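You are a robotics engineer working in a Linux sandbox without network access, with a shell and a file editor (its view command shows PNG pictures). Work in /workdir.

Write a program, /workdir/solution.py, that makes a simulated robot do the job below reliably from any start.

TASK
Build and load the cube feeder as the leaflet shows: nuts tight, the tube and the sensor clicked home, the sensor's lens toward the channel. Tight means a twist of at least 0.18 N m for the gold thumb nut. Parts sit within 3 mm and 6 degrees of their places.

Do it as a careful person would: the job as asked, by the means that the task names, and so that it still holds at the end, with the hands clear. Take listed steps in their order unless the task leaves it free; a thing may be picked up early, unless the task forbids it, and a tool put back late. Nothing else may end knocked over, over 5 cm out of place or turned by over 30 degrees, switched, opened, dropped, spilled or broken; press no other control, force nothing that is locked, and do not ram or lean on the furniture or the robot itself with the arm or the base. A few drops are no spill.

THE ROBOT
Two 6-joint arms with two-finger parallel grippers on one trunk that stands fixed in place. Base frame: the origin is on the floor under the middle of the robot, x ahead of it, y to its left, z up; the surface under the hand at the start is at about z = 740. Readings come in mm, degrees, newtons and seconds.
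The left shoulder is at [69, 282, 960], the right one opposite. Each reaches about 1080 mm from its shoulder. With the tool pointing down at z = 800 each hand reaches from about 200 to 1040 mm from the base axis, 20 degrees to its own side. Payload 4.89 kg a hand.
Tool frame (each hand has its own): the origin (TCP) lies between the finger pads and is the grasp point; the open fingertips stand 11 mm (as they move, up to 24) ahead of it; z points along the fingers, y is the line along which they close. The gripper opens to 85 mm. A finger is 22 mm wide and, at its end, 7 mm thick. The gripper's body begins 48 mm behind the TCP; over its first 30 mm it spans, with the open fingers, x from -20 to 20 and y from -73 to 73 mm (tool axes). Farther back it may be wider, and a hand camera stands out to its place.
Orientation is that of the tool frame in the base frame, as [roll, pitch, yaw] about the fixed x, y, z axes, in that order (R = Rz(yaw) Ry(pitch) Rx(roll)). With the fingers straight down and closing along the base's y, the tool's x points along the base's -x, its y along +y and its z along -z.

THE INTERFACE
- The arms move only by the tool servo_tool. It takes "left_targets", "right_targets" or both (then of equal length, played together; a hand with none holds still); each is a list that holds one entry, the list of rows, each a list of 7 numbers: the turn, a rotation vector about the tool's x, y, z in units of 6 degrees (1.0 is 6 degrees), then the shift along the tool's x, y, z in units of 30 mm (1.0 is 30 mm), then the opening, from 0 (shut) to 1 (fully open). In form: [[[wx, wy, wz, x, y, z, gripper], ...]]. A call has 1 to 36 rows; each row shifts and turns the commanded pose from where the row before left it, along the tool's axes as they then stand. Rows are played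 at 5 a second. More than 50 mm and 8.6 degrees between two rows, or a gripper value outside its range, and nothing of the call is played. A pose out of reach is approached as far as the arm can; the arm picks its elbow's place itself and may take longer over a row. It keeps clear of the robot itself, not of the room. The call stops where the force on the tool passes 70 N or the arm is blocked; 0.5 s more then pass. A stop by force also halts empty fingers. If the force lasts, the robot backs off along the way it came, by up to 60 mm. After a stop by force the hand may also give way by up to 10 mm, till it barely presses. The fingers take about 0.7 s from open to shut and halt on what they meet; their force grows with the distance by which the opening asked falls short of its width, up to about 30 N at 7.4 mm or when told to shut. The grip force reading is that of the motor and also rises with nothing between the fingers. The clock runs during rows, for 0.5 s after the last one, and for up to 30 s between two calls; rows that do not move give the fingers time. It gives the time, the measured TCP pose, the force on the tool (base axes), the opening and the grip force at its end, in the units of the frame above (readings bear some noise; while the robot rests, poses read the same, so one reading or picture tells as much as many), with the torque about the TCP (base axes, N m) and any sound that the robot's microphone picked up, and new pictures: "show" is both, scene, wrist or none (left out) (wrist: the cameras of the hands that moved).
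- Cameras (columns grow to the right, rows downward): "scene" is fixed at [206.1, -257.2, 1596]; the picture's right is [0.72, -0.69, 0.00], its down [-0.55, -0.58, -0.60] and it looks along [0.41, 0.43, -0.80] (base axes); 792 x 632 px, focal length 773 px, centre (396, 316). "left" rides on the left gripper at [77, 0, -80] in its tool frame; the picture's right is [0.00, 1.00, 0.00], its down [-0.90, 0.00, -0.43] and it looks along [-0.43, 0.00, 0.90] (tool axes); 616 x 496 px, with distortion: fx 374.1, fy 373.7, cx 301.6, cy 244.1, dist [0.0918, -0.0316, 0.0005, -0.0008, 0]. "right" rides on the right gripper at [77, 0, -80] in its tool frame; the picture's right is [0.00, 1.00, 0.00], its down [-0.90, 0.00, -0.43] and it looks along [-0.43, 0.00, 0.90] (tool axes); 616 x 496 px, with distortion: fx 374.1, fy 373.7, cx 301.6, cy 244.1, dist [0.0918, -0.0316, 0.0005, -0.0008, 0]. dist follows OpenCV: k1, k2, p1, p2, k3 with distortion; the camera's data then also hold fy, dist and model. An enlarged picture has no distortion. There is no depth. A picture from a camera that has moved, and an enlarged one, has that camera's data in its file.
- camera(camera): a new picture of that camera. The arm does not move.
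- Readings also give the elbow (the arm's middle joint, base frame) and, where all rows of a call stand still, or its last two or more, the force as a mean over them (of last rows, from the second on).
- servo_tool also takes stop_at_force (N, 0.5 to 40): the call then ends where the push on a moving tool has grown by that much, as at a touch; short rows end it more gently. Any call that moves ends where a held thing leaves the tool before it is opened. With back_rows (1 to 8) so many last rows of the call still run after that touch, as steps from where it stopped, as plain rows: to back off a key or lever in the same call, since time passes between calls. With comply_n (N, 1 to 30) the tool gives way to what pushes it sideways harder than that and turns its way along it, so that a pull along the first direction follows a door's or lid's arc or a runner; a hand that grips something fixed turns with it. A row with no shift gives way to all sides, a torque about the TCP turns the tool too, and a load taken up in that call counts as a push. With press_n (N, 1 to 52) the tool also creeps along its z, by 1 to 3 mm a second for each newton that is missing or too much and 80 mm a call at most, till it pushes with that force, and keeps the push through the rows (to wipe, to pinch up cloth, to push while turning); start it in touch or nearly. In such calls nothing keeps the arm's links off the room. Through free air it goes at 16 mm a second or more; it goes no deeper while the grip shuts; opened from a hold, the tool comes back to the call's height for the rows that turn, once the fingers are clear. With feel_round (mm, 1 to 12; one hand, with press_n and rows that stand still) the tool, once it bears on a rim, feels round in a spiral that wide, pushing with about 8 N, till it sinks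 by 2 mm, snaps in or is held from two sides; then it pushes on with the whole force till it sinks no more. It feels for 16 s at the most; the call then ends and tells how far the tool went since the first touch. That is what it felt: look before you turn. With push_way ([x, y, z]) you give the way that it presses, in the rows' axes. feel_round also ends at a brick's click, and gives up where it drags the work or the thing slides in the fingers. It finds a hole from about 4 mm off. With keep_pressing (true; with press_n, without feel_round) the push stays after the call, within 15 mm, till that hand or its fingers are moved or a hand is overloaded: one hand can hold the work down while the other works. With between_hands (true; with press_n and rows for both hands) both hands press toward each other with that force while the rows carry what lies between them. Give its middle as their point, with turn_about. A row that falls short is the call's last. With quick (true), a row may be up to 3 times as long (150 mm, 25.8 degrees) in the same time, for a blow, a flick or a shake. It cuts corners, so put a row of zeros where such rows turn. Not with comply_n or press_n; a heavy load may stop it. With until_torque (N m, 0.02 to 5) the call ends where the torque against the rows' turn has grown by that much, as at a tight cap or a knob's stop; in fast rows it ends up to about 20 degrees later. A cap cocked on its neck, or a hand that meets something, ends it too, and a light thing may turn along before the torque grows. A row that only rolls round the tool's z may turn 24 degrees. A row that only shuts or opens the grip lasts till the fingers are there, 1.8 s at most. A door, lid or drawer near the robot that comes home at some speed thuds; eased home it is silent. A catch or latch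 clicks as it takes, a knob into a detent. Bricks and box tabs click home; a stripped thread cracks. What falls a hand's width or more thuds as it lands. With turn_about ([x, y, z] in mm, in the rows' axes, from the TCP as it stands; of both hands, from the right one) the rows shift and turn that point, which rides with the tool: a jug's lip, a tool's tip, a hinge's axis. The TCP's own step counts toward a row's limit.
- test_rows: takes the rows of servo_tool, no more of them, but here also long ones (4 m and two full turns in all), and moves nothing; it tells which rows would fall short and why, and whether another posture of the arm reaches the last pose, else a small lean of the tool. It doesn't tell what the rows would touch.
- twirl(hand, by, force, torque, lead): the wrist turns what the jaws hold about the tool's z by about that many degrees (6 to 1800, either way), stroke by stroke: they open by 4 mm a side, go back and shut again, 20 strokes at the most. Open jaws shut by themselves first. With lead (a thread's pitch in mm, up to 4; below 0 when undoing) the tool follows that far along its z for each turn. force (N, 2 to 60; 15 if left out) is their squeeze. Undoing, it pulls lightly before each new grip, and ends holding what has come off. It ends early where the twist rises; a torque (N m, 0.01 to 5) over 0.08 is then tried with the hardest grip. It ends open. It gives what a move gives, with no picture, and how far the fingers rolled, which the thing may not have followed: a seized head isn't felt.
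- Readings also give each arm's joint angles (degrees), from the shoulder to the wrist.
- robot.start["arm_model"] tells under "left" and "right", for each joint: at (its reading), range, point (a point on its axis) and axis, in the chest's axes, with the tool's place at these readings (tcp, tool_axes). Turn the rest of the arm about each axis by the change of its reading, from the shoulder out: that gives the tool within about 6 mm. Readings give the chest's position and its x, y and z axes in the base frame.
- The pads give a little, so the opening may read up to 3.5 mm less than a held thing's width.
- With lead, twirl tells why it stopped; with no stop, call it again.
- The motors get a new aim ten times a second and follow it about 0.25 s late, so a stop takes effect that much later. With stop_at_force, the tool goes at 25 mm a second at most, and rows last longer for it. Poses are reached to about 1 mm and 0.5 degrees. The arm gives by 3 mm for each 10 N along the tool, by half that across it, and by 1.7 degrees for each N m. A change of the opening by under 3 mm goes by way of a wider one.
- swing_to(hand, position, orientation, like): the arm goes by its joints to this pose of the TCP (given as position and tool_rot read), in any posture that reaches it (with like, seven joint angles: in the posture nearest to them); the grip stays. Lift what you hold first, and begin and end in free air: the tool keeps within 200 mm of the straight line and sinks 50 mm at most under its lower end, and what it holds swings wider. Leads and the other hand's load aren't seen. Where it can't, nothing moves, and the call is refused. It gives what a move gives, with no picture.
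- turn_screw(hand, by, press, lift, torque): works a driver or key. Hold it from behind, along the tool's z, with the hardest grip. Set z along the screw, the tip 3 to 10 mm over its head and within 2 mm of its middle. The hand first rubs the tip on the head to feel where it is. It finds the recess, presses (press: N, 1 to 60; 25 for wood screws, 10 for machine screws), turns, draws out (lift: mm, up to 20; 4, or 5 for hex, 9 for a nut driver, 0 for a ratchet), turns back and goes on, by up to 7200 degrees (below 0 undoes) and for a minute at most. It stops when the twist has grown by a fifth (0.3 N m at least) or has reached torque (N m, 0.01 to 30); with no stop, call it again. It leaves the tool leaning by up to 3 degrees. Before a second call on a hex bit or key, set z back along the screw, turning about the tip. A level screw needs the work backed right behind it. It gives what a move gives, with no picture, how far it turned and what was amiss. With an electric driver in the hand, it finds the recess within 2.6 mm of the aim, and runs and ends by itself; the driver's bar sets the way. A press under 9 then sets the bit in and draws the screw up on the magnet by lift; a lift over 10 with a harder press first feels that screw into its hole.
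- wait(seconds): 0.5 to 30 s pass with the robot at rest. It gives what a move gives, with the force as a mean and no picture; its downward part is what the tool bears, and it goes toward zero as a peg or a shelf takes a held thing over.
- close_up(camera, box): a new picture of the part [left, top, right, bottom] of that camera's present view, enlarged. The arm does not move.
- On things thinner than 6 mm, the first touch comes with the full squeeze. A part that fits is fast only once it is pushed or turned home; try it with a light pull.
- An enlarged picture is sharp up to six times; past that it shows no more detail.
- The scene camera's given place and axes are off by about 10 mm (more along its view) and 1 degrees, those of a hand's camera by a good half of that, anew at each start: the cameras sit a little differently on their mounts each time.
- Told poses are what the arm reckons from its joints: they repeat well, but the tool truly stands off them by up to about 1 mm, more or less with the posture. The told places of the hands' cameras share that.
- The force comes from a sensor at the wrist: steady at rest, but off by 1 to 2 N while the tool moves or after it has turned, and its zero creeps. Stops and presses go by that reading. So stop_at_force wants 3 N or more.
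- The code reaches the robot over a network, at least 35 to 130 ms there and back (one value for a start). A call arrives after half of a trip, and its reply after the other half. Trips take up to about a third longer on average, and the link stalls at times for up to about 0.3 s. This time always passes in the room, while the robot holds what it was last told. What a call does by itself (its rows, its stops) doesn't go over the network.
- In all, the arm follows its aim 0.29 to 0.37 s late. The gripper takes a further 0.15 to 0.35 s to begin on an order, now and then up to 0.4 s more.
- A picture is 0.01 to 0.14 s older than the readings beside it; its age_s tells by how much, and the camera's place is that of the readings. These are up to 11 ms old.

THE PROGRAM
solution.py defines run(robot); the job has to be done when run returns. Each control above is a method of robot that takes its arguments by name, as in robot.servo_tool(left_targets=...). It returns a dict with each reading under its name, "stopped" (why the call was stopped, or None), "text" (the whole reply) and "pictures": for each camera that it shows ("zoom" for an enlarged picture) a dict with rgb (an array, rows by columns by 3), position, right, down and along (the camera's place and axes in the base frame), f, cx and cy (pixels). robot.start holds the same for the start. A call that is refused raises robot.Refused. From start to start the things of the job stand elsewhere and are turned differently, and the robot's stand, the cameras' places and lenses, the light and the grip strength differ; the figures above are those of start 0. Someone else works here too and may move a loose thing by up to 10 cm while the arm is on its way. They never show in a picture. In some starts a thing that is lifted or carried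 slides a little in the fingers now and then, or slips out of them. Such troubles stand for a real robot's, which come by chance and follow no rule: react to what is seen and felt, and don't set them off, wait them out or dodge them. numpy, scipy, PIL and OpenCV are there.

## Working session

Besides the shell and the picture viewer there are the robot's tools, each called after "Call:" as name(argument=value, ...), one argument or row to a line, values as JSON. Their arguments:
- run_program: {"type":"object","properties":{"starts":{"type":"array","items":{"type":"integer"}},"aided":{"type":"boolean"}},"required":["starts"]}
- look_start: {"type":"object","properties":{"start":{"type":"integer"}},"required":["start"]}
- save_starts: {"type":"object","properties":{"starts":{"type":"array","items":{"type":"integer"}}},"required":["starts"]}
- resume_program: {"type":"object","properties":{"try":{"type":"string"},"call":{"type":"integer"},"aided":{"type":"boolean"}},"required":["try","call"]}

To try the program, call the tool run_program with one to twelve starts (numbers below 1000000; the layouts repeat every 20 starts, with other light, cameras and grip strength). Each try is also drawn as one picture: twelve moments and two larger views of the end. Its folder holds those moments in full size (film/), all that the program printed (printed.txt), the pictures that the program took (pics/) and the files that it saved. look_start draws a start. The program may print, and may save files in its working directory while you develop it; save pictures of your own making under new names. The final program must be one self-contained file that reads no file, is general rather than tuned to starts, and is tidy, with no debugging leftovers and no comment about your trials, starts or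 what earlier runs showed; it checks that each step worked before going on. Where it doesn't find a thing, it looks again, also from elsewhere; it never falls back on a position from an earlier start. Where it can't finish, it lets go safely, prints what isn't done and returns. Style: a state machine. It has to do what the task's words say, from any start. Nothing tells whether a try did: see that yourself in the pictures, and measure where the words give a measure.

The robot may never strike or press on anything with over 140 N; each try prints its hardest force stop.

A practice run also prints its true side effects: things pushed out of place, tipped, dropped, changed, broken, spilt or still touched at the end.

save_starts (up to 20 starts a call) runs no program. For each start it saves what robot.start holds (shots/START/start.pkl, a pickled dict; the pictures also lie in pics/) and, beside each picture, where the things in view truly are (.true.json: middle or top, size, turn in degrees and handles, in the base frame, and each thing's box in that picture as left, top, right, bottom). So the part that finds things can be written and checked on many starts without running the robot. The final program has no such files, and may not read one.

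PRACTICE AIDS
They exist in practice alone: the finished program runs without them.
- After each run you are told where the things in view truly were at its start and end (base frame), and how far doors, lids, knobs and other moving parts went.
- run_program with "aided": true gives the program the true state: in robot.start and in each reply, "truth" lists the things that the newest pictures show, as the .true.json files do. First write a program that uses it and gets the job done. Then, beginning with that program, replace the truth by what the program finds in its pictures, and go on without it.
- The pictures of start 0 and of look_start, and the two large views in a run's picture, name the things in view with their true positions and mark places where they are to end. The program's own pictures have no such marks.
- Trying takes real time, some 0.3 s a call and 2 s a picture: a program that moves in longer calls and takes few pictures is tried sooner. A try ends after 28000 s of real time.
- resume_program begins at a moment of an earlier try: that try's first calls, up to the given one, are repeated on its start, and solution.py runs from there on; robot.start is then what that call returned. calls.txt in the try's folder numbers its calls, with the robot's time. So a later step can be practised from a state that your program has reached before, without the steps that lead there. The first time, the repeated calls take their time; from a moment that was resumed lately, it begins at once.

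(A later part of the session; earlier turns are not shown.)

```bash
cd /workdir; sed -n 960,1440p solution.py
```

```text
        shape.block(rectangle(*outline), z0, z1)
    return shape


def box_points(box, spacing):
    """Points on a box's faces."""
    axes = [np.linspace(low, high, int(np.ceil((high - low) / spacing)) + 1) for low, high in zip(box[::2], box[1::2])]
    points = np.array(list(itertools.product(*axes)))
    return points[np.any((points == box[::2]) | (points == box[1::2]), axis=1)]


@lru_cache(maxsize=None)
def gripper_points(*openings):
    """Points all over the gripper, with its fingers at each of these openings."""
    fingers = [box_points(box, 8) for opening in openings for box in finger_boxes(opening)]
    return np.vstack(fingers + [box_points(PALM, 5)] + [box_points(box, 22) for box in BODY_BOXES])


# The open tool aslant, with one fingertip resting on the level z = 0 and reaching along -x as far as the origin.
POKING = (shift(z=22 * np.sin(np.radians(55))) @ POINTING_DOWN @ turn(y=55)
          @ shift(-11, -FULL_OPENING / 2 - 5, -fingertip(FULL_OPENING)))


@dataclass(frozen=True, eq=False)
class Grip:
    pose: np.ndarray        # the tool in the part's frame
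    width: float
    flaw: float             # what speaks against it


def grip_on(handle, pitch, depth, offset=0.0, flaw=0.0):
    """The grip with the fingertips so deep past a handle's point, and the pads so far to one side of it."""
    return Grip(shift(*handle.point) @ turn(z=handle.twist) @ turn(x=handle.roll) @ POINTING_DOWN @ turn(y=pitch)
                @ shift(offset, 0, depth - fingertip(handle.width)), handle.width, flaw)


def fitting_grips(kind, pitches):
    """The grips by which a part goes to its seat. A slanting one is shallower, to keep the pads' corners clear."""
    return [grip_on(handle, pitch, 9 - 6 * abs(np.sin(np.radians(2 * pitch))))
            for pitch in pitches for handle in kind.handles]


@lru_cache(maxsize=None)
def spare_grips(kind):
    """The grips from all sides in which nothing but the pads touches the part."""
    grips = [grip_on(handle, pitch, depth, offset, max(9 - depth - handle.flat, 0) / 3 + abs(offset) / 4
                     + np.linalg.norm(handle.point - kind.shape.middle) / 15)
             for handle in kind.spare_handles for pitch in range(0, 360, 10)
             for depth, offset in ((8, 0), (5, 0), (2.5, 0), (2.5, 4), (2.5, -4), (-2, 0), (-6, 0))
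             if depth + handle.flat >= 2.5]
    return [grip for grip in grips
            if kind.shape.gaps(apply(grip.pose, gripper_points(round(grip.width) + 2))).min() > 0]


# ---------------------------------------------------------------- one arm

LEAST_LEAN = 123     # of the tool's z from the upward vertical


class Setback(Exception):
    """Something went otherwise than planned."""


class Arm:
    def __init__(self, robot, name):
        self.robot, self.name, self.reply = robot, name, robot.start
        self.side = 1 if name == "left" else -1
        self.home = shift(480, 480 * self.side, 1060) @ POINTING_DOWN
        self.aim = self.pose            # where the rows have left the tool, which strays a little from there
        self.opening = FULL_OPENING     # as last asked for
        self.heard_click = False

        model = robot.start["arm_model"][name]
        joints, across, along = np.array(model["point"]), model["axis"][1], model["axis"][6]
        wrist = model["tcp"] - joints[5]
        self.shoulder = joints[0] + robot.start["chest position"]
        self.offset = (joints[5] - joints[0]) @ across
        self.length = np.linalg.norm(np.cross(np.diff(joints[2:5], axis=0), across), axis=1).sum()
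        self.wrist_link, self.tool_length = np.linalg.norm(np.cross(wrist, along)), abs(wrist @ along)

        self.tint = np.full(3, 128, np.float32)
        self.correction = np.eye(4)     # the camera's true pose in the frame of its told pose
        self.first_picture = robot.start["pictures"][name]
        self.mount = inverse(self.pose) @ told_pose(self.first_picture)

    # readings

    def reading(self, name):
        return np.array(self.reply[f"{self.name}_{name}"], float)

    @property
    def pose(self):
        roll, pitch, yaw = self.reading("tool_rot")
        return shift(*self.reading("position")) @ turn(z=yaw) @ turn(y=pitch) @ turn(x=roll)

    @property
    def width(self):
        return float(self.reading("width"))

    @property
    def holds(self):
        return self.opening == 0 and self.width > 4

    # reach

    def posture(self, pose):
        """The heading of the arm's plane, and the point where the forearm ends."""
        wrist = apply(pose, (0, 0, -self.tool_length)) - self.shoulder
        angle = np.arctan2(wrist[1], wrist[0]) - np.arcsin(np.clip(self.offset / np.hypot(*wrist[:2]), -1, 1))
        forward = unit(np.cross(pose[:3, 2], (-np.sin(angle), np.cos(angle), 0)))
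        return np.degrees(angle), self.shoulder + wrist - self.wrist_link * forward

    def stretch(self, pose):
        """The share of its length to which the arm is stretched."""
        span = np.sum((self.posture(pose)[1] - self.shoulder) ** 2) - self.offset ** 2
        return np.sqrt(max(span, 0)) / self.length

    def coordinates(self, pose):
        """Position, slant about x and y, and yaw; a straight line in these never winds the wrist up."""
        axis = np.cross((0, 0, -1), pose[:3, 2])
        slant = unit(axis) * (180 - lean(pose))
        bearing = self.posture(pose)[0]
        yaw = bearing + wrapped(heading(turn(*-slant) @ pose @ POINTING_DOWN) - bearing)
        return np.array([*position(pose), *slant[:2], yaw])

    def winding(self, pose):
        """About how far the last joint is from its middle."""
        return self.coordinates(pose)[5] - self.posture(pose)[0]

    def reaches(self, pose, slack=0.0):
        return (lean(pose) > LEAST_LEAN - 4 * slack and 0.3 < self.stretch(pose) < 0.987 + 0.009 * slack
                and abs(self.winding(pose)) < 160 + 8 * slack)

    def crowds_other(self, pose):
        """Whether the wrist would come near the other arm, at its home."""
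        wrist = apply(pose, (0, 0, -self.tool_length))
        return np.linalg.norm((wrist - position(self.home) * (1, -1, 1))[:2]) < 260

    def effort(self, pose):
        """How awkward a pose is for this arm."""
        return (self.winding(pose) / 130) ** 2 + 10 * max(self.stretch(pose) - 0.88, 0)

    def path(self, waypoints, stride=45.0, swing=8.0):
        """Poses a row apart, from where the tool is through the waypoints."""
        poses = [self.aim]
        for waypoint in waypoints:
            start, end = self.coordinates(poses[-1]), self.coordinates(waypoint)
            count = max(np.linalg.norm((end - start)[:3]) / stride, np.linalg.norm((end - start)[3:]) / swing * 1.2)
            for x, y, z, slant_x, slant_y, yaw in np.linspace(start, end, int(np.ceil(count)) + 1)[1:]:
                poses.append(shift(x, y, z) @ turn(slant_x, slant_y) @ turn(z=yaw) @ POINTING_DOWN)
        return poses

    # moves

    def call(self, control, **arguments):
        """Calls one of the robot's controls; returns why it stopped early, or None."""
        self.reply = getattr(self.robot, control)(**arguments)
        self.aim = self.pose
        sounds = " ".join(line for line in self.reply["text"].splitlines() if line.startswith("heard"))
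        self.heard_click |= "snap" in sounds or "click" in sounds
        return self.reply["stopped"]

    def play(self, poses, rest=0, **options):
        """Moves through the poses and stands still for some rows; returns why it stopped early, or None."""
        steps = [inverse(before) @ after for before, after in itertools.pairwise(poses)] + [np.eye(4)] * rest
        rows = np.array([[*rotation_vector(step) / 6, *position(step) / 30, self.opening / FULL_OPENING]
                         for step in steps]).tolist()
        held, stopped = self.holds, None
        while rows and not stopped:
            stopped = self.call("servo_tool", **{f"{self.name}_targets": [rows[:36]]}, **options)
            rows = rows[36:]
        if held and not self.holds:
            raise Setback("the fingers are empty")
        if not stopped and near(self.pose, poses[-1], 2, 1):
            stray, doubt = inverse(poses[-1]) @ self.pose, min(0.3 + distance_between(poses[0], poses[-1]) / 250, 1)
            self.aim = poses[-1] @ shift(*doubt * position(stray)) @ turn(*0.3 * rotation_vector(stray))
        return stopped

    def move(self, *waypoints, stride=45.0):
        """Moves through free air."""
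        for route in (waypoints, waypoints[-1:]):
            if stopped := self.play(self.path(route, stride), rest=2):
                raise Setback(f"the move was stopped: {stopped}")
            if near(self.pose, waypoints[-1], 5, 3):
                return
        raise Setback("the move fell short")

    def feel_to(self, pose, force=5.0, stride=2.0):
        """Moves slowly toward a pose; tells whether it met something on the way."""
        return bool(self.play(self.path([pose], stride, swing=2), rest=1, stop_at_force=force))

    def press(self, force, poses=None, **options):
        """Presses straight down, on the spot or along some poses."""
        self.play(poses or [self.aim], rest=6, press_n=force, push_way=(-self.pose[2, :3]).tolist(), **options)

    def is_held_down(self):
        """Whether what the fingers grip stands a light pull."""
        self.play([self.aim], rest=4)
        start = self.pose
        return self.feel_to(shift(z=8) @ self.aim, force=5, stride=1) and distance_between(self.pose, start) < 3

    def set_jaws(self, opening):
        self.opening = float(min(opening, FULL_OPENING))
        self.play([self.aim], rest=1)

    def loosen(self):
        """Opens the fingers gently, so that what they hold gets no push."""
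        openings = np.clip(self.width + np.array([-6, -2.5, 1, 4.5, 10]), 0, FULL_OPENING).tolist()
        self.opening = openings[-1]
        self.call("servo_tool", **{f"{self.name}_targets": [[[0] * 6 + [width / FULL_OPENING] for width in openings]]})

    # the hand's camera

    def view_of(self, picture, told):
        lens = picture.get("dist")
        view = View(np.asarray(picture["rgb"], np.float32), np.array([picture["f"], picture.get("fy") or picture["f"]]),
                    np.array([picture["cx"], picture["cy"]]) - 0.5, None if lens is None else np.array(lens, float),
                    moved_to(told, position(self.pose @ self.mount)) @ self.correction, self.tint)
        return view.behind([(finger_shape(round(self.width)), self.pose)])

    def look(self):
        picture = self.robot.camera(camera=self.name)["pictures"][self.name]
        return self.view_of(picture, told_pose(picture))

    def look_closely(self, point, radius):
        """An enlarged picture of a thing of this radius at a point, and of what lies about it."""
        half = max(1.2 * radius, 55)
        wide = self.view_of(self.first_picture, self.pose @ self.mount)
        reach = wide.size * np.clip(half * wide.scale_at(point) / wide.size[1], 0.09, 0.5)
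        middle = np.clip(wide.project(point), reach, wide.size - reach)
        box = [round(value) for value in (*(middle - reach), *(middle + reach))]
        picture = self.robot.close_up(camera=self.name, box=box)["pictures"]["zoom"]
        return self.view_of(picture, told_pose(picture))

    def viewpoint(self, point, distance, yaw=0.0, pitch=0.0):
        """The tool's pose from which the camera sees a point well clear of the fingers."""
        sight = apply(self.mount @ self.correction @ turn(x=10), (0, 0, distance))
        return shift(*point) @ turn(z=yaw) @ POINTING_DOWN @ turn(y=pitch) @ shift(*-sight)


def told_pose(picture):
    pose = shift(*picture["position"])
    axes = np.column_stack([picture["right"], picture["down"], picture["along"]])
    pose[:3, :3] = Rotation.from_matrix(axes).as_matrix()
    return pose


def calibrated(sightings):
    """From (camera pose, feeder pose) pairs: the camera's correction, the feeder's pose and the misfit (mm)."""
    marks = np.array(list(itertools.product((-80, 80), (-55, 55), (10, 45))), float)
    first = sightings[0][1]
    level = shift(*position(first)) @ turn(z=heading(first))

    def unpacked(numbers):
        return nudged(np.eye(4), numbers[:6]), shift(*numbers[6:9]) @ level @ turn(z=numbers[9])

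    def misfits(numbers):
        correction, feeder = unpacked(numbers)
        return np.ravel([apply(camera @ correction @ inverse(camera) @ seen, marks) - apply(feeder, marks)
                         for camera, seen in sightings])

    result = least_squares(misfits, np.zeros(10), loss="soft_l1", f_scale=0.3)
    return *unpacked(result.x), float(np.sqrt(np.mean(result.fun ** 2)))


# ---------------------------------------------------------------- the bench and ways across it

HOVER = 55.0            # the hand looks at a part from this far before its grip
LEAST_ROOM = 1.5        # between the fingers and what they pass
DRAG_LENGTH = 30.0      # a part that can't be gripped is dragged this far
WORK_RADIUS = 620.0     # parts are looked for within this distance of the feeder


@dataclass
class Plan:
    """How a part is to be taken, and where to."""
    arm: Arm
    grip: Grip
    opening: int
    way_out: np.ndarray     # the shift that frees the part
    target: np.ndarray      # the part's pose at the end


class Bench:
    """What is known to stand where."""

    def __init__(self, feeder, leaflet):
        self.feeder, self.leaflet = feeder, leaflet
        self.fitted = []
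        self.loose = []
        self.in_vain = []       # poses at which the tool has failed in the present step

    @property
    def level(self):
        return self.feeder.pose[2, 3]

    def things(self, *but):
        return [thing for thing in (self.feeder, self.leaflet, *self.fitted, *self.loose) if thing not in but]

    def built(self, kind):
        """The feeder, or the part of this kind that is fitted to it; None if there is none yet."""
        return next((thing for thing in (self.feeder, *self.fitted) if thing.kind is kind), None)

    def solids(self, *but):
        return [thing.solid for thing in self.things(*but)]

    def opaque_solids(self, point):
        """What may hide a thing at a point from a close view."""
        return [thing.solid for thing in self.things()
                if thing.kind is not TUBE and np.linalg.norm(thing.middle - point) < thing.kind.shape.radius + 100]

    def lacks(self, kind):
        return sum(thing.kind is kind for thing in self.things()) < kind.count

    def forget(self, thing):
        self.loose = [other for other in self.loose if other is not thing]

    def free_patches(self, view, kind):
        return [point for point in patches(view.behind(self.solids()), kind, self.level)
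                if np.linalg.norm(point - position(self.feeder.pose)) < WORK_RADIUS]

    def scan(self, arm):
        """Brings the list of loose things up to date with what one hand's camera sees."""
        view = arm.look()
        for thing in self.loose:
            if thing.is_gone_from(view.behind(self.solids(thing))):
                self.forget(thing)
        for kind in filter(self.lacks, LOOSE_KINDS):
            for point in self.free_patches(view, kind)[:3]:
                if self.lacks(kind):
                    close = arm.look_closely(point, kind.shape.radius + 20).behind(self.solids())
                    thing = identify(close, kind, point, self.level)
                    if thing.sure and close.shows(thing.corners).mean() > 0.6:
                        self.loose.append(thing)
        return view

    def clues(self, view, kind, mask):
        """Points where the patches of a mask would put a thing of this kind, lying on whatever is there."""
        eye, found = position(view.pose), []
        for pixels in blobs(mask):
            rays = view.rays(pixels[::len(pixels) // 100 + 1])
            hits = [shape.entries(apply(inverse(pose), eye), rays @ pose[:3, :3]) for shape, pose in self.solids()]
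            reach = np.vstack([*hits, (self.level - eye[2]) / np.minimum(rays[:, 2], -0.1)]).min(axis=0)
            point = eye + unit(rays.mean(axis=0)) * (np.percentile(reach, 15) - min(0.55 * kind.shape.radius, 20))
            known = any(np.linalg.norm(thing.middle - point) < 1.4 * kind.shape.radius
                        for thing in self.things() if thing.kind is kind)
            if 0.12 < len(pixels) / view.scale_at(point) ** 2 / paint_of(kind)[1] < 8 and not known:
                found.append(point)
        return found

    def room(self, points, *but):
        """The least gap between some points and the things on the bench, up to 40 mm."""
        least = 40.0
        for thing in self.things(*but):
            shape = thing.kind.shape
            own = apply(inverse(thing.pose), points)
            nearby = np.all(np.abs(own - shape.middle) < shape.size / 2 + least, axis=1)
            if nearby.any():
                least = shape.gaps(own[nearby]).min(initial=least)
        return least

    def route(self, arm, goal, load=None):
        """Waypoints to a goal that keep the gripper, and the load's points in its frame, clear of everything."""
        points = gripper_points(round(arm.width), round(max(arm.opening, arm.width)))
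        if load is not None:
            points = np.vstack([points, load])
        margin = min(15.0, *(self.room(apply(pose, points)) - 1 for pose in (arm.pose, goal)))
        height = max(arm.pose[2, 3], goal[2, 3], self.level + 80 + points[:, 2].max())
        for rise, pull in sorted(itertools.product((0, 25, 50, 90, 140, 220), (0, 60, 130, 220)), key=sum):
            waypoints = [shift(-pull, 0, height + rise - pose[2, 3]) @ pose for pose in (arm.pose, goal)] + [goal]
            if (all(arm.reaches(pose, slack=1) for pose in waypoints[1:]) and arm.stretch(waypoints[0]) < 0.998 and
                    all(self.room(apply(pose, points)) >= margin for pose in arm.path(waypoints, stride=15))):
                return waypoints
        raise Setback("there is no clear way")

    def failures_at(self, tool, angle=15):
        return sum(near(tool, pose, 18, angle) for pose in self.in_vain)

    def access(self, arms, tool, width, part):
        """For the fingers at a pose about a part so wide: their best opening, and the cost to each arm that can."""
        closed = round(width)
        openings = [min(closed + spare, int(FULL_OPENING)) for spare in (24, 16, 9)]
        if apply(tool, gripper_points(closed, openings[0]))[:, 2].min() < self.level + 0.8:
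            return None, {}
        way = [tool, tool @ shift(z=-HOVER / 2), tool @ shift(z=-HOVER)]
        failures = self.failures_at(tool)
        if failures > 1 or self.room(apply(tool, gripper_points(closed, openings[-1])), part) < LEAST_ROOM:
            return None, {}
        able = [arm for arm in arms if all(map(arm.reaches, way)) and not any(map(arm.crowds_other, way))
                and arm.posture(tool)[1][2] > self.level + 85]
        rooms = {opening: self.room(np.vstack([apply(step, gripper_points(closed, opening)) for step in way]), part)
                 for opening in openings}
        opening = max(rooms, key=lambda width: min(rooms[width], (width - closed) / 2))
        return opening, {arm: arm.effort(tool) + max(10 - rooms[opening], 0) / 3 + 3 * failures
                         for arm in able if rooms[opening] >= LEAST_ROOM}

    def lets_pass(self, part, shifts):
        """Whether a part has room at each of these shifts from where it lies."""
        points = part.points
        return self.room(np.vstack([points + way for way in shifts]), part) > min(self.room(points, part), 0) - 1

    def way_out(self, part, tool):
        """The shift that takes a part clear of what it lies among; None if there is none."""
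        back = -tool[:3, 2]
        for way in (np.array([0, 0, 25.0]), 30 * back, 45 * unit(back * (1, 1, 0)) + (0, 0, 3)):
            if self.lets_pass(part, [*np.linspace(0, way, 5), *np.linspace(way, way + (0, 0, 48), 7)]):
                return way
        return None

    def free_spot(self, *but):
        """A point on the table, in easy reach of both arms, with the most room about it."""
        def elbow_room(spot):
            return min(np.linalg.norm(thing.points - spot, axis=1).min() for thing in self.things(*but))

        spots = np.array(list(itertools.product(range(460, 661, 25), range(-200, 201, 25), [self.level])))
        return max(spots, key=lambda spot: min(elbow_room(spot), 150) - 0.1 * abs(spot[1]))

    def plan(self, arms, part, grips, targets, lifted=True):
        """The cheapest way to bring a part to one of some poses by one of some grips; None if there is none."""
        targets = np.array([same for target in targets for same in part.kind.same_poses(target)])
        options = [(grip.flaw + (360 - lean(part.pose @ grip.pose) - lean(target @ grip.pose)) / 12, grip, target)
                   for grip in grips if lean(part.pose @ grip.pose) > LEAST_LEAN
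                   for target in targets[targets[:, 2] @ grip.pose[:, 2] < np.cos(np.radians(LEAST_LEAN))]]
        options.sort(key=lambda option: option[0])
        known, best, lowest = {}, None, np.inf

        def access(tool, width):
            key = width, np.round(tool + 1000, 2).tobytes()
            if key not in known:
                known[key] = self.access(arms, tool, width, part)
            return known[key]

        for flaw, grip, target in options:
            if flaw >= lowest:
                break
            opening, takes = access(part.pose @ grip.pose, grip.width)
            for arm, take in takes.items():
                if flaw + take < lowest:
                    cost = flaw + take + access(target @ grip.pose, grip.width)[1].get(arm, np.inf)
                    if cost < lowest:
                        way = self.way_out(part, part.pose @ grip.pose) if lifted else np.zeros(3)
                        if way is not None:
                            best, lowest = Plan(arm, grip, opening, way, target), cost
        return best

    def plan_relay(self, arms, part):
        """A way to set a part down on a free spot, upright or such that it can be stood up next; else None."""
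        kind, grips, spot = part.kind, spare_grips(part.kind), shift(*self.free_spot(part))
        later, better = copy.copy(self), []
        later.forget(part)
        for _, rests in itertools.groupby(kind.rests, lambda rest: round(lean(rest))):
            left = targets = [spot @ way for rest in rests for way in turnings(kind, resting(kind, rest), 45)]
            while left and (plan := self.plan(arms, part, grips, left)):
                if not better or later.plan(arms, Thing(kind, plan.target), grips, better):
                    return plan
                left = [target for target in left if not near(kind.turned_like(target, plan.target), plan.target, 1, 2)]
            better += targets
        return None

    def plan_drag(self, arms, part):
        """An arm, a pose with its shut fingertips on top of a part, and a shift into the open; else None."""
        points, fingers = part.points, gripper_points(BARELY_OPEN)
        rim = points[points[:, 2] > points[:, 2].max() - 2]
        top = rim.mean(axis=0)
        ways = [apply(turn(z=angle), (DRAG_LENGTH, 0, 0)) for angle in range(0, 360, 15)]
        ways.sort(key=lambda way: -sum(self.room(np.array([top + way + (0, 0, rise)]), part) for rise in (0, 25, 50)))
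        ways = [way for way in ways if self.lets_pass(part, np.linspace(0, way, 8))]
        touches = [(top + 3 * unit(way), way, slant) for way in ways for slant in (0, 20, 40)]
        brinks = [point + beyond * unit(point - top) for point in rim[::len(rim) // 16 + 1] for beyond in (0, 4.5)]
        touches += sorted(((point, way, 0) for point in brinks for way in ways),
                          key=lambda touch: np.linalg.norm(touch[0] - top) + (touch[0] - top) @ unit(touch[1]))
        for (point, way, slant), yaw in itertools.product(touches, range(0, 360, 45)):
            tool = turn(*slant * np.cross((0, 0, 1), unit(way))) @ turn(z=yaw) @ POINTING_DOWN
            tips = apply(tool, fingers)
            tool = shift(*point - tips[tips[:, 2] < tips[:, 2].min() + 1].mean(axis=0)) @ tool
            poses = [tool @ shift(z=-HOVER / 2), *(shift(*way * share) @ tool for share in (0, 0.5, 1))]
            able = [arm for arm in arms if all(map(arm.reaches, poses))]
            if (able and not self.failures_at(poses[-1], angle=181)
                    and self.room(np.vstack([apply(pose, fingers) for pose in poses]), part) >= LEAST_ROOM):
                return min(able, key=lambda arm: arm.effort(tool)), tool, way
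        return None
```

```bash
cd /workdir; sed -n 1440,1790p solution.py
```

```text
        return None


# ---------------------------------------------------------------- the job

LOOKOUT_HEIGHT = 1080.0
LOOKOUTS = [("left", 520, 250, 0), ("left", 760, 250, 0), ("right", 520, -130, 0), ("right", 760, -130, 0),
            ("right", 800, -330, 25), ("right", 620, -330, 0), ("right", 430, -260, 0), ("right", 430, 30, 0),
            ("right", 660, 40, 0), ("left", 780, 60, 0), ("left", 820, 430, -25), ("left", 620, 450, 0),
            ("left", 430, 330, 0)]      # arm, x, y, yaw
CALIBRATION_VIEWS = [(0, 15), (-55, 15), (-85, -30), (0, -35), (85, -30), (55, 15),
                     (45, -15), (-40, -15), (0, -10), (45, -45), (-25, -45)]     # yaw, pitch
STRAIGHT_DOWN = 15.4    # the pitch at which a viewpoint lies right above its point
ALL_SIDES = [(0, STRAIGHT_DOWN), (75, -15), (-75, -15), (0, -20), (40, -5), (-40, -5), (0, -35)]
SEAT_HOVER = 14.0       # a part is looked at this far above the rim of its seat
THREAD_PITCH = 1.0
SNUG, TIGHT, FIRM = 0.1, 0.18, 0.32     # N m
CLICK_FORCE = 20.0      # N
SETBACKS_ALLOWED = 12   # for each step
CORRECTIONS_ALLOWED = 6
SWEEPS_ALLOWED = 2      # fruitless searches of the whole table
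FITTING_ERRORS = (ValueError, IndexError, cv2.error)    # from a picture that gives a fit nothing to go by


class State(Enum):
    FIND_FEEDER = auto()
    CALIBRATE = auto()
    SURVEY = auto()
    REVIEW = auto()
    CHECK_PUSHER = auto()
    CHECK_CUBE = auto()
    NUDGE_CUBE = auto()
    CHOOSE = auto()
    INSPECT = auto()
    SEARCH_NEARBY = auto()
    SEARCH_CLOSELY = auto()
    SEARCH_WIDELY = auto()
    PLAN = auto()
    DRAG = auto()
    APPROACH = auto()
    GRASP = auto()
    CARRY = auto()
    SET_DOWN = auto()
    ALIGN = auto()
    INSERT = auto()
    CLICK = auto()
    RUN_DOWN = auto()
    TIGHTEN = auto()
    CENTRE = auto()
    RELEASE = auto()
    VERIFY = auto()
    RECOVER = auto()
    GIVE_UP = auto()
    FINISH = auto()
    DONE = auto()


class Job:
    """The state machine. Each state is the method of its name, which returns the next state."""

    def __init__(self, robot):
        self.robot = robot
        self.arms = {name: Arm(robot, name) for name in ("left", "right")}
        self.arm = self.arms["right"]   # the one at work
        self.bench = None
        self.steps = list(STEPS)        # those still to do
        self.tries = Counter()          # within the present step
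        self.part = None                # the thing being fetched
        self.plan_now = None
        self.relaying = False           # whether it goes to a free spot first, for a better grip
        self.held = None                # its pose in the tool's frame
        self.fastened = False           # whether it has clicked or come tight
        self.overview = None            # an arm, its pose, and its view of the feeder before this step
        self.clues = []                 # points where a lost part may lie
        self.doubted = []               # points where it was found, but didn't show from close by
        self.corrections = Counter()    # how often each kind was set right again

    def run(self):
        state = State.FIND_FEEDER
        while state is not State.DONE:
            try:
                state = getattr(self, state.name.lower())()
            except (Setback, self.robot.Refused, *FITTING_ERRORS) as setback:
                print(f"{state.name}: {setback}")
                state = self.after_setback(state)

    def after_setback(self, state):
        self.tries["setbacks"] += 1
        if state in (State.APPROACH, State.GRASP):
            self.bench.in_vain.append(self.part.pose @ self.plan_now.grip.pose)
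        if state in (State.GIVE_UP, State.FINISH):
            return State.FINISH if state is State.GIVE_UP else State.DONE
        if self.bench is None or self.tries["setbacks"] > SETBACKS_ALLOWED:
            return State.GIVE_UP
        return state if state in (State.CALIBRATE, State.SURVEY) else State.RECOVER

    # helpers

    @property
    def step(self):
        return self.steps[0]

    @property
    def missing(self):
        return self.bench.lacks(self.step.kind)

    @property
    def base(self):
        return self.bench.built(self.step.base)

    @property
    def seat(self):
        """The pose of the present step's seat."""
        return self.base.pose @ shift(*self.step.seat)

    @property
    def rim_height(self):
        return self.step.rim - self.step.seat[2]

    @property
    def height(self):
        """How far the held part is above its seat."""
        return (self.arm.pose @ self.held)[2, 3] - self.seat[2, 3]

    def seat_for(self, pose):
        return self.step.kind.turned_like(self.seat, pose)

    def within_rim(self, pose):
        """Whether the part at this pose has entered its seat already, and need only be slid home."""
        own = inverse(self.seat_for(pose)) @ pose
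        along, height = own[0, 3] if self.step.kind is PUSHER else 0, own[2, 3]
        return height < self.rim_height and near(own, shift(along, 0, height), 3, 6)

    def over_seat(self, height):
        """The tool's pose that has the held part this far above its seat; after a miss, a little aside."""
        misses = self.tries["misses"]
        aside = apply(turn(z=137 * misses), (min(0.3 * misses, 0.9), 0, height))
        return shift(*aside) @ self.seat_for(self.arm.pose @ self.held) @ inverse(self.held)

    def use(self, arm):
        """Puts an arm to work and the other out of its way."""
        if arm is not self.arm:
            self.travel(self.arm.home)
            self.arm = arm

    def travel(self, goal):
        arm = self.arm
        if self.bench is None:
            arm.move(goal)
        elif self.held is None:
            arm.move(*self.bench.route(arm, goal))
        else:
            arm.move(*self.bench.route(arm, goal, apply(self.held, self.part.kind.shape.table[::3, :3])), stride=35)

    def go_to_lookout(self, name, x, y, yaw):
        self.use(self.arms[name])
        self.arm.opening = FULL_OPENING
        self.travel(shift(x, y, LOOKOUT_HEIGHT) @ turn(z=yaw) @ POINTING_DOWN)

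    def viewpoints(self, point, distance, angles):
        """Takes the hand in turn to those viewpoints on a point that are free and in reach."""
        for yaw, pitch in angles:
            pose = self.arm.viewpoint(point, distance, yaw, pitch)
            if self.arm.reaches(pose) and self.bench.room(apply(pose, gripper_points(FULL_OPENING))) > 20:
                self.arm.opening = FULL_OPENING
                self.travel(pose)
                yield pose

    def measure(self, base):
        """Locates the feeder or the bridge afresh, from where the hand is."""
        view = self.arm.look().behind(self.bench.solids(base))
        if self.part is not None:
            view = view.behind([self.part.solid])
        seen = refit([view], base.kind, base.pose, STANDING)
        if seen.edges > 0.4 and distance_between(seen.pose, base.pose) < 4:
            base.pose = seen.pose

    def measure_held(self):
        """Finds how the part lies in the fingers."""
        arm, kind = self.arm, self.part.kind
        view = arm.look_closely(apply(arm.pose @ self.held, kind.shape.middle), kind.shape.radius)
        seen = held_match(view.behind(self.bench.opaque_solids(position(arm.pose))), kind, arm.pose, self.held)
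        if seen.edges > 0.4:
            self.held = inverse(arm.pose) @ seen.pose
        self.part.pose = arm.pose @ self.held

    def first_cube_offset(self):
        """How far toward the outlet of its place the first cube stands; None if it doesn't show there."""
        feeder = self.bench.feeder
        angles = [(heading(feeder.pose) + 180 + yaw, pitch) for yaw in (0, -15, 15, -25) for pitch in (-40, -30)]
        for _ in itertools.islice(self.viewpoints(apply(feeder.pose, (0, 0, 115)), 190, angles), 3):
            self.measure(feeder)
            place = feeder.pose @ shift(z=FLOOR)
            offset = foot_line(self.arm.look_closely(apply(place, (0, 0, 12)), 20), place)
            if offset is not None:
                return offset
        return None

    def let_go(self):
        """Opens the fingers a little and draws the hand back."""
        arm = self.arm
        if self.held is not None:
            self.part.pose, self.held = arm.pose @ self.held, None
        if arm.opening == 0:
            arm.loosen()
        arm.play(arm.path([arm.aim @ shift(z=-HOVER)], stride=15), rest=2)

    def look_round(self, point):
        """The present step's part, if pictures from several sides show it near a point; else None."""
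        bench, kind = self.bench, self.step.kind
        views = [self.arm.look_closely(point, kind.shape.radius + 25).behind(bench.opaque_solids(point))
                 for _ in itertools.islice(self.viewpoints(point, 220, ALL_SIDES), 3)]
        for first, rise in itertools.product(range(len(views) - 1), (0, 14, -14)):
            seen = locate(views[first:] + views[:first], kind, point + (0, 0, rise))
            if seen.likely and bench.room(seen.corners) > -2.5 and seen.corners[:, 2].min() > bench.level - 3:
                seen.pose, seen.ranged = kind.right_way_up(seen.pose), True
                return seen
            if seen.merit < 0.35 and kind is not TUBE:
                break
        return None

    def adopt(self, thing):
        """Makes a thing the part at work. The tube is taken to point as nearly as it last did."""
        if thing.kind is TUBE and self.part is not None and thing.pose[:3, 2] @ self.part.pose[:3, 2] < 0:
            thing.pose = thing.pose @ END_FOR_END
        self.part = thing

    def may_correct(self, kind):
        self.corrections[kind] += 1
        if self.corrections[kind] > CORRECTIONS_ALLOWED:
            print(f"not right: the {kind.name} stays off its place")
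        return self.corrections[kind] <= CORRECTIONS_ALLOWED

    def refit_pusher(self, step):
        pusher = self.bench.built(PUSHER)
        self.bench.fitted.remove(pusher)
        self.bench.loose.append(pusher)
        self.steps.insert(0, step)
        return State.CHOOSE

    # states

    def find_feeder(self):
        views, sightings = [], []
        for count, lookout in enumerate(LOOKOUTS, 1):
            self.go_to_lookout(*lookout)
            view = self.arm.look()
            if not self.tries[self.arm]:
                self.arm.tint = view.tint = np.median(view.rgb[:view.size[1] // 2], axis=(0, 1))
            self.tries[self.arm] += 1
            views.append(view)
            sightings += [sight_feeder(view, identify(view, FEEDER, point, TABLE_HEIGHT).pose)
                          for point in patches(view, FEEDER, TABLE_HEIGHT)[:2]]
            best = max(sightings, key=lambda thing: thing.merit, default=None)
            if count >= 4 and best is not None and best.sure:
                feeder = Thing(FEEDER, shift(*best.pose[:2, 3], TABLE_HEIGHT) @ turn(z=heading(best.pose)))
                if leaflet := find_leaflet(views, feeder.pose):
                    self.bench = Bench(feeder, leaflet)
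                    return State.CALIBRATE
        raise Setback("the feeder and its leaflet don't show")

    def calibrate(self):
        """Finds where each camera truly sits, from views of the feeder."""
        feeder = self.bench.feeder
        for arm in sorted(self.arms.values(), key=lambda arm: arm is not self.arm):
            self.use(arm)
            sightings = []
            for _ in self.viewpoints(feeder.middle, 250 + 10 * self.tries["setbacks"], CALIBRATION_VIEWS):
                view = arm.look_closely(feeder.middle, 105)
                seen = sight_feeder(view, feeder.pose)
                if seen.edges > max(0.76 - 0.05 * self.tries["setbacks"], 0.55):
                    sightings.append((view.pose, seen.pose))
                if len(sightings) == 6:
                    break
            if len(sightings) < 4:
                raise Setback("the feeder shows in too few pictures")
            correction, pose, misfit = calibrated(sightings)
            if misfit > 1.2:
                raise Setback("the pictures of the feeder disagree")
            arm.correction, feeder.pose = arm.correction @ correction, pose
        return State.SURVEY

    def survey(self):
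        views = []
        for lookout in LOOKOUTS:
            if len(views) >= 4 and not any(self.bench.lacks(step.kind) for step in self.steps):
                break
            self.go_to_lookout(*lookout)
            views.append(self.bench.scan(self.arm))
        self.bench.leaflet = find_leaflet(views[:4], self.bench.feeder.pose) or self.bench.leaflet
        return State.REVIEW

    def review(self):
        """Between steps: pictures the feeder as it now is."""
        self.tries.clear()
        self.part, self.fastened, self.doubted, self.bench.in_vain = None, False, [], []
        angles = [(yaw, pitch) for pitch in (10, -5) for yaw in (0, 40, -40)]
        next(self.viewpoints(self.bench.feeder.middle, 300, angles), None)
        self.overview = self.arm, self.arm.pose, self.arm.look()
        return State.CHECK_PUSHER if self.bench.fitted else State.CHOOSE

    def check_pusher(self):
        """The pusher lies loose in the channel, so it may have been moved."""
        bench, pusher = self.bench, self.bench.built(PUSHER)
        view = self.arm.look_closely(bench.feeder.middle, 95)
        feeder = refit([view.behind(bench.solids(bench.feeder))], FEEDER, bench.feeder.pose, STANDING)
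        place = feeder.pose @ shift(*STEPS[0].seat)
        seen = best_match(view.behind(bench.solids(pusher)), PUSHER, [place], span=40)
        along = (inverse(feeder.pose) @ seen.pose)[0, 3] - PUSHER_PLACE
        strayed = abs(along - PUSHER_LEAD) > 0.55 if bench.fitted == [pusher] else abs(along) > 2.6
        if seen.likely and strayed and self.may_correct(PUSHER):
            pusher.pose = seen.pose
            return self.refit_pusher(STEPS[0])
        return State.CHECK_CUBE if bench.built(CUBES[0]) else State.CHOOSE

    def check_cube(self):
        """Nothing holds the lowest cube along the channel, so it may have bounced either way."""
        offset = self.first_cube_offset()
        if offset is None:
            print("CHECK_CUBE: the first cube doesn't show now")
        if offset is None or -2.5 < offset < 1.5 or not self.may_correct(CUBES[0]):
            return State.CHOOSE
        return State.NUDGE_CUBE if offset > 0 else self.refit_pusher(SHOVE)

    def nudge_cube(self):
        """Slides one fingertip along the channel's floor, in under the bridge, to push the lowest cube back."""
        bench = self.bench
        poke = bench.feeder.pose @ shift(11.7, 0, FLOOR) @ POKING
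        arms = [arm for arm in self.arms.values() if arm.reaches(poke)]
        if not arms or bench.room(apply(poke, gripper_points(FULL_OPENING)), bench.feeder, *bench.fitted) < 18:
            print("NUDGE_CUBE: the first cube is off its place, and can't be got at now")
            return State.CHOOSE
        arm = min(arms, key=lambda arm: arm.effort(poke) + (arm is not self.arm))
        start = shift(*16 * bench.feeder.pose[:3, 0]) @ poke
        self.use(arm)
        arm.opening = FULL_OPENING
        self.travel(shift(z=20) @ start)
        self.measure(bench.feeder)
        arm.feel_to(shift(z=-2) @ start, force=3)
        if near(arm.pose, start, 2.5, 2):
            arm.press(3, poses=arm.path([poke], stride=1))
        arm.move(shift(z=2) @ start, shift(z=20) @ start, stride=5)
        return State.CHECK_CUBE

    def choose(self):
        self.clues = []
        if not self.steps:
            return State.FINISH
        if self.missing and self.tries["sweeps"] < SWEEPS_ALLOWED:
            return State.SEARCH_WIDELY if self.part is None else State.SEARCH_NEARBY
        at_hand = [thing for thing in self.bench.loose if thing.kind is self.step.kind]
```

```bash
cd /workdir; sed -n 1790,2110p solution.py
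```

```text
        at_hand = [thing for thing in self.bench.loose if thing.kind is self.step.kind]
        if not at_hand:
            print(f"the {self.step.kind.name} doesn't show anywhere")
            return State.GIVE_UP
        astray = self.part is not None
        self.adopt(min(at_hand, key=lambda thing: distance_between(thing.pose, self.seat)))
        return State.INSPECT if astray and self.part.doubtful else State.PLAN

    def inspect(self):
        """A part that seems to lie flat on the table may be propped on something."""
        self.bench.forget(self.part)
        self.adopt(self.look_round(self.part.middle) or self.part)
        self.part.ranged = True
        self.bench.loose.append(self.part)
        return State.PLAN

    def search_nearby(self):
        """Looks over the table about where the part was last."""
        bench, kind = self.bench, self.step.kind
        for _ in self.viewpoints((*self.part.middle[:2], bench.level), 340, [(0, 0), (70, 5), (-70, 5)]):
            view = bench.scan(self.arm)
            if not self.missing:
                return State.CHOOSE
            self.clues += bench.clues(view, kind, view.coloured(kind.colour))
        arm, pose, earlier = self.overview
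        self.use(arm)
        arm.opening = FULL_OPENING
        self.travel(pose)
        view = arm.look()
        changed = view.changed_since(earlier, bench.level + 25)
        ranks = [bench.clues(view, kind, mask) for mask in (changed & view.coloured(kind.colour), changed)]
        self.clues = [point for points in (*ranks, self.clues)
                      for point in sorted(points, key=lambda point: np.linalg.norm(point - self.part.middle))[:2]]
        return State.SEARCH_CLOSELY

    def search_closely(self):
        """Follows up the clues, from several sides, for a part that lies on or against other things."""
        for _ in range(5):
            if not self.clues:
                break
            point = self.clues[0]
            self.clues = [other for other in self.clues
                          if np.linalg.norm((other - point)[:2]) > self.step.kind.shape.radius]
            if seen := self.look_round(point):
                self.bench.loose.append(seen)
                return State.CHOOSE
        return State.SEARCH_WIDELY

    def search_widely(self):
        bench, kind = self.bench, self.step.kind
        if self.tries["sweeps"] == SWEEPS_ALLOWED:
            return State.CHOOSE
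        self.tries["sweeps"] += 1
        on_table, on_feeder = [], []
        for lookout in sorted(LOOKOUTS, key=lambda lookout: lookout[0] != self.arm.name):
            self.go_to_lookout(*lookout)
            view = bench.scan(self.arm)
            if not self.missing:
                self.tries["sweeps"] -= 1
                return State.CHOOSE
            on_table += bench.free_patches(view, kind)
            on_feeder += [point for point in bench.clues(view, kind, view.coloured(kind.colour))
                          if np.linalg.norm(point - bench.feeder.middle) < FEEDER.shape.radius]
        self.clues += on_table + on_feeder
        return State.SEARCH_CLOSELY

    def plan(self):
        step, arms = self.step, self.arms.values()
        seat = shift(z=self.rim_height - 8) @ self.seat if step.joint is Joint.DROPPED else self.seat
        grips = fitting_grips(step.kind, (0,) if step.joint is Joint.SCREWED else (0, 15, -15, 30, -30))
        direct = self.bench.plan(arms, self.part, grips, [seat], lifted=not self.within_rim(self.part.pose))
        self.plan_now, self.relaying = direct or self.bench.plan_relay(arms, self.part), direct is None
        self.tries["relays"] += self.relaying
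        if self.tries["relays"] > SETBACKS_ALLOWED:
            raise Setback(f"the {step.kind.name} can't be brought to a fit grip")
        if self.plan_now is None:
            return State.DRAG
        return State.APPROACH

    def drag(self):
        """Where there is no room to grip a part, the fingertips press lightly on it and draw it aside."""
        plan = self.bench.plan_drag(self.arms.values(), self.part)
        if plan is None:
            raise Setback(f"the {self.part.kind.name} can't be got at")
        arm, tool, way = plan
        self.bench.in_vain.append(shift(*way) @ tool)
        self.use(arm)
        arm.set_jaws(BARELY_OPEN)
        self.travel(tool @ shift(z=-HOVER / 2))
        arm.feel_to(tool, force=4)
        arm.press(5)
        arm.press(5, poses=arm.path([shift(*way) @ arm.aim], stride=3))
        return State.RECOVER

    def approach(self):
        plan, part = self.plan_now, self.part
        self.use(plan.arm)
        self.arm.opening = plan.opening
        self.travel(part.pose @ plan.grip.pose @ shift(z=-HOVER))
        before = list(self.bench.loose)
        self.bench.scan(self.arm)
        return State.GRASP if self.bench.loose == before else State.CHOOSE

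    def track_part(self):
        """Checks that the part is where it is taken to be. One that is found again at a doubted place is trusted."""
        part = self.part
        view = self.arm.look_closely(part.middle, part.kind.shape.radius).behind(self.bench.solids(part))
        seen = best_match(view, part.kind, part.kind.either_way(part.pose), span=5)
        if self.relaying:
            propped = refit([view], part.kind, part.pose, PROPPED)
            seen = propped if propped.merit > seen.merit + 0.05 else seen
        if seen.likely and np.linalg.norm(seen.middle - part.middle) < 12 and angle_between(seen.pose, part.pose) < 120:
            part.pose = part.kind.turned_like(seen.pose, part.pose)
        elif all(np.linalg.norm(point - part.middle) > 4 for point in self.doubted):
            self.doubted.append(part.middle)
            raise Setback(f"the {part.kind.name} is no longer where it was")

    def grasp(self):
        arm, grip, part = self.arm, self.plan_now.grip, self.part
        self.track_part()
        arm.move(part.pose @ grip.pose @ shift(z=-0.7 * HOVER))
        touched = arm.feel_to(part.pose @ grip.pose, force=6, stride=5)
        if touched and distance_between(arm.pose, part.pose @ grip.pose) > 2:
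            raise Setback("the fingers met something")
        self.track_part()
        if distance_between(arm.pose, part.pose @ grip.pose) > 1.5:
            arm.feel_to(part.pose @ grip.pose)
        arm.set_jaws(0)
        if abs(arm.width - grip.width) > 4:
            raise Setback(f"the fingers shut to {arm.width:.1f} mm")
        self.bench.forget(part)
        self.held = inverse(arm.pose) @ part.pose
        self.held = shift(y=-apply(self.held @ grip.pose, (0, 0, 15))[1]) @ self.held
        if self.within_rim(part.pose):
            return State.INSERT
        if arm.feel_to(shift(*self.plan_now.way_out) @ arm.aim, force=12, stride=5):
            raise Setback(f"the {part.kind.name} didn't come up freely")
        return State.CARRY

    def carry(self):
        plan = self.plan_now
        self.measure_held()
        if self.relaying:
            self.travel(shift(z=25) @ plan.target @ inverse(self.held))
            return State.SET_DOWN
        self.travel(shift(z=self.rim_height + SEAT_HOVER) @ self.seat_for(plan.target) @ inverse(self.held))
        return State.ALIGN

    def set_down(self):
        self.measure_held()
        target = self.plan_now.target @ inverse(self.held)
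        self.arm.move(shift(z=8) @ target, stride=10)
        self.arm.feel_to(shift(z=-3) @ target, force=4, stride=1)
        self.let_go()
        self.bench.scan(self.arm)
        return State.CHOOSE

    def align(self):
        self.measure_held()
        if not near(inverse(self.held), self.plan_now.grip.pose, 9, 12):
            print(f"ALIGN: the {self.part.kind.name} has shifted in the fingers")
            self.relaying, self.plan_now.target = True, moved_to(self.plan_now.target, self.bench.free_spot())
            return State.CARRY
        self.measure(self.base)
        self.arm.move(self.over_seat(self.rim_height + 3), stride=10)
        return State.INSERT

    def insert(self):
        arm, step = self.arm, self.step
        arm.heard_click = False
        depth, allowed = -1.0, {Joint.CLICKED: 4.0, Joint.SCREWED: 7.3}.get(step.joint, 2.0)
        if step.joint is Joint.DROPPED:
            fingers = apply(inverse(self.held), gripper_points(round(arm.width)))[:, 2].min()
            depth, allowed = self.rim_height - fingers + 1.5, self.rim_height - 5
        arm.feel_to(self.over_seat(depth), stride=1.5)
        if self.height > allowed:
            self.measure_held()
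        if self.height > allowed and step.kind not in (PUSHER, BRIDGE):
            arm.press(12, feel_round=3)
            self.measure_held()
        if self.height > allowed:
            self.tries["misses"] += 1
            raise Setback(f"the {step.kind.name} stopped {self.height:.1f} mm above its seat")
        return {Joint.LAID: State.RELEASE, Joint.CLICKED: State.CLICK, Joint.SCREWED: State.RUN_DOWN,
                Joint.DROPPED: State.CENTRE}[step.joint]

    def click(self):
        """Presses the part home; if it isn't heard to click, a light pull tells whether it is fast."""
        arm = self.arm
        arm.press(CLICK_FORCE)
        self.fastened = arm.heard_click or arm.is_held_down()
        if self.fastened:
            return State.RELEASE
        if self.part.kind is not TUBE:
            raise Setback(f"the {self.part.kind.name} didn't click")
        print("CLICK: the tube didn't click, so it is turned over")
        arm.feel_to(self.over_seat(0))
        self.held = self.held @ END_FOR_END
        return State.RELEASE

    def twirl(self, by, torque, squeeze=60):
        """Sets the fingers squarely about the nut and turns it; tells whether the twist rose to the torque."""
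        arm, nut = self.arm, self.part
        arm.opening = NUT.handles[0].width + 8
        arm.move(NUT.turned_like(nut.pose, arm.pose @ POINTING_DOWN) @ fitting_grips(NUT, [0])[0].pose)
        stopped = arm.call("twirl", hand=arm.name, by=by, force=squeeze, lead=THREAD_PITCH, torque=torque) or ""
        sunk = THREAD_PITCH * abs(arm.reply["fingers rolled"]) / 360
        nut.pose = shift(z=max(nut.pose[2, 3] - self.seat[2, 3] - sunk, 0)) @ self.seat
        if "nothing" in stopped:
            raise Setback("the fingers lost the nut")
        return "torque" in stopped

    def run_down(self):
        """Starts the nut on its thread without letting go, then spins it down till it is snug."""
        arm, stud = self.arm, shift(*self.seat[:2, 3], 0)
        arm.play([stud @ turn(z=-angle) @ inverse(stud) @ arm.aim for angle in range(0, 121, 8)], until_torque=FIRM)
        self.part.pose, self.held = shift(z=self.height) @ self.seat, None
        arm.loosen()
        if not any(self.twirl(900, SNUG, squeeze=15) for _ in range(5)):
            raise Setback("the nut doesn't run down")
        return State.TIGHTEN

    def tighten(self):
        """Turns the nut as hard as the fingers can be trusted to, and tests that it then stands the twist asked."""
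        for _ in range(4):
            margin = max(0.04 - 0.005 * self.tries["twists"], 0)
            self.tries["twists"] += 1
            self.twirl(150, FIRM)
            self.fastened = self.twirl(40, TIGHT + margin) and abs(self.arm.reply["fingers rolled"]) < 15
            if self.fastened:
                return State.RELEASE
        raise Setback("the nut didn't come tight")

    def centre(self):
        """Brings a cube to the middle of the tube's mouth, so that it falls without brushing the walls."""
        self.measure_held()
        self.measure(self.base)
        goal = self.over_seat(self.height)
        for _ in range(6):
            if np.linalg.norm((self.arm.pose - goal)[:2, 3]) < 0.4:
                break
            self.arm.move(goal)
        return State.RELEASE

    def release(self):
        self.let_go()
        return State.VERIFY

    def sight_at_seat(self):
        """The part as it shows in or just above its seat; None if it doesn't, from several sides."""
        kind, point = self.step.kind, apply(self.seat, (0, 0, self.rim_height))
        if kind is CUBES[0]:
            return None if self.first_cube_offset() is None else Thing(kind, self.seat)
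        yaw = heading(self.arm.pose @ POINTING_DOWN)
        pitch = STRAIGHT_DOWN if kind in CUBES else -10
        angles = [(yaw + change, slant) for slant in (pitch, 10) for change in (0, 60, -60, 120, -120)]
        for _ in itertools.islice(self.viewpoints(point, 190, angles), 3):
            self.measure(self.base)
            seat = self.seat_for(self.part.pose)
            middle = apply(seat, kind.shape.middle)
            view = self.arm.look_closely(middle, kind.shape.radius)
            if kind in CUBES:
                seen = best_match(view, kind, [seat @ turn(z=twist) for twist in (-4, 0, 4)], span=2, spread=ENCLOSED)
                if seen.colour > 0.45 and (seen.edges > 0.7 or near(self.part.pose, seat, 3, 8)):
                    return Thing(kind, seat)
            else:
                view = view.behind(self.bench.opaque_solids(middle))
                matches = [best_match(view, kind, kind.either_way(seat @ shift(z=height)), span=10, spread=PROPPED)
                           for height in np.arange(0, self.rim_height + 4, 7)]
                seen = max(matches, key=lambda thing: thing.merit + 0.1 * (thing is matches[0]))
                if seen.likely or (self.fastened and seen.edges > 0.5):
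                    return seen
        return None

    def verify(self):
        step, seen = self.step, self.sight_at_seat()
        if seen is None:
            print(f"VERIFY: the {step.kind.name} is not at its seat")
            return State.CHOOSE
        seat = self.seat_for(seen.pose)
        if not near(seen.pose, seat, 3, 6) or not (self.fastened or step.joint in (Joint.LAID, Joint.DROPPED)):
            print(f"VERIFY: the {step.kind.name} is not home")
            self.bench.loose.append(seen)
            return State.CHOOSE
        self.bench.fitted.append(Thing(step.kind, seat))
        print(f"done: {self.steps.pop(0).title}")
        return State.REVIEW

    def recover(self):
        arm, part = self.arm, self.part
        if self.held is not None and arm.holds:
            arm.move(shift(z=12) @ arm.aim, stride=6)
            return State.CARRY
        self.bench.forget(part)
        self.let_go()
        by_seat = part is not None and np.linalg.norm((part.pose - self.seat)[:2, 3]) < 25
        return State.VERIFY if by_seat else State.CHOOSE

    def give_up(self):
        print("not done: " + "; ".join(step.title for step in self.steps))
        if self.held is not None and self.arm.holds:
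            spot = moved_to(self.arm.pose @ self.held, self.bench.free_spot()) @ inverse(self.held)
            self.travel(shift(z=40) @ spot)
            self.arm.feel_to(shift(z=-5) @ spot)
        self.let_go()
        return State.FINISH

    def finish(self):
        self.arm.opening = FULL_OPENING
        self.travel(self.arm.home)
        return State.DONE


def run(robot):
    Job(robot).run()
```

```bash
cd /workdir; head -5 src/a_geom.py; ls runs | tail -3
python - <<'E'
p='/workdir/src/a_geom.py'
s=open(p).read()
if not s.startswith('"""'):
    s='''"""Builds and loads the cube feeder in the leaflet's order.

The hands' cameras are calibrated on the feeder, and the parts are found by fitting their shapes to pictures.
A state machine (Job, at the end) then fetches, fits and verifies one part after another.
"""
'''+s
    open(p,'w').write(s)
E
python dev/build.py final; awk 'length>120' solution.py; head -12 solution.py; grep -c DEV solution.py; tail -4 solution.py; cp solution.py dev/final_043.py
```

```text
import copy
import itertools
from collections import Counter
from dataclasses import dataclass
from enum import Enum, auto
042_start162
042_start163
042_start164
2109 lines
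"""Builds and loads the cube feeder in the leaflet's order.

The hands' cameras are calibrated on the feeder, and the parts are found by fitting their shapes to pictures.
A state machine (Job, at the end) then fetches, fits and verifies one part after another.
"""
import copy
import itertools
from collections import Counter
from dataclasses import dataclass
from enum import Enum, auto
from functools import cached_property, lru_cache

0


def run(robot):
    Job(robot).run()
```

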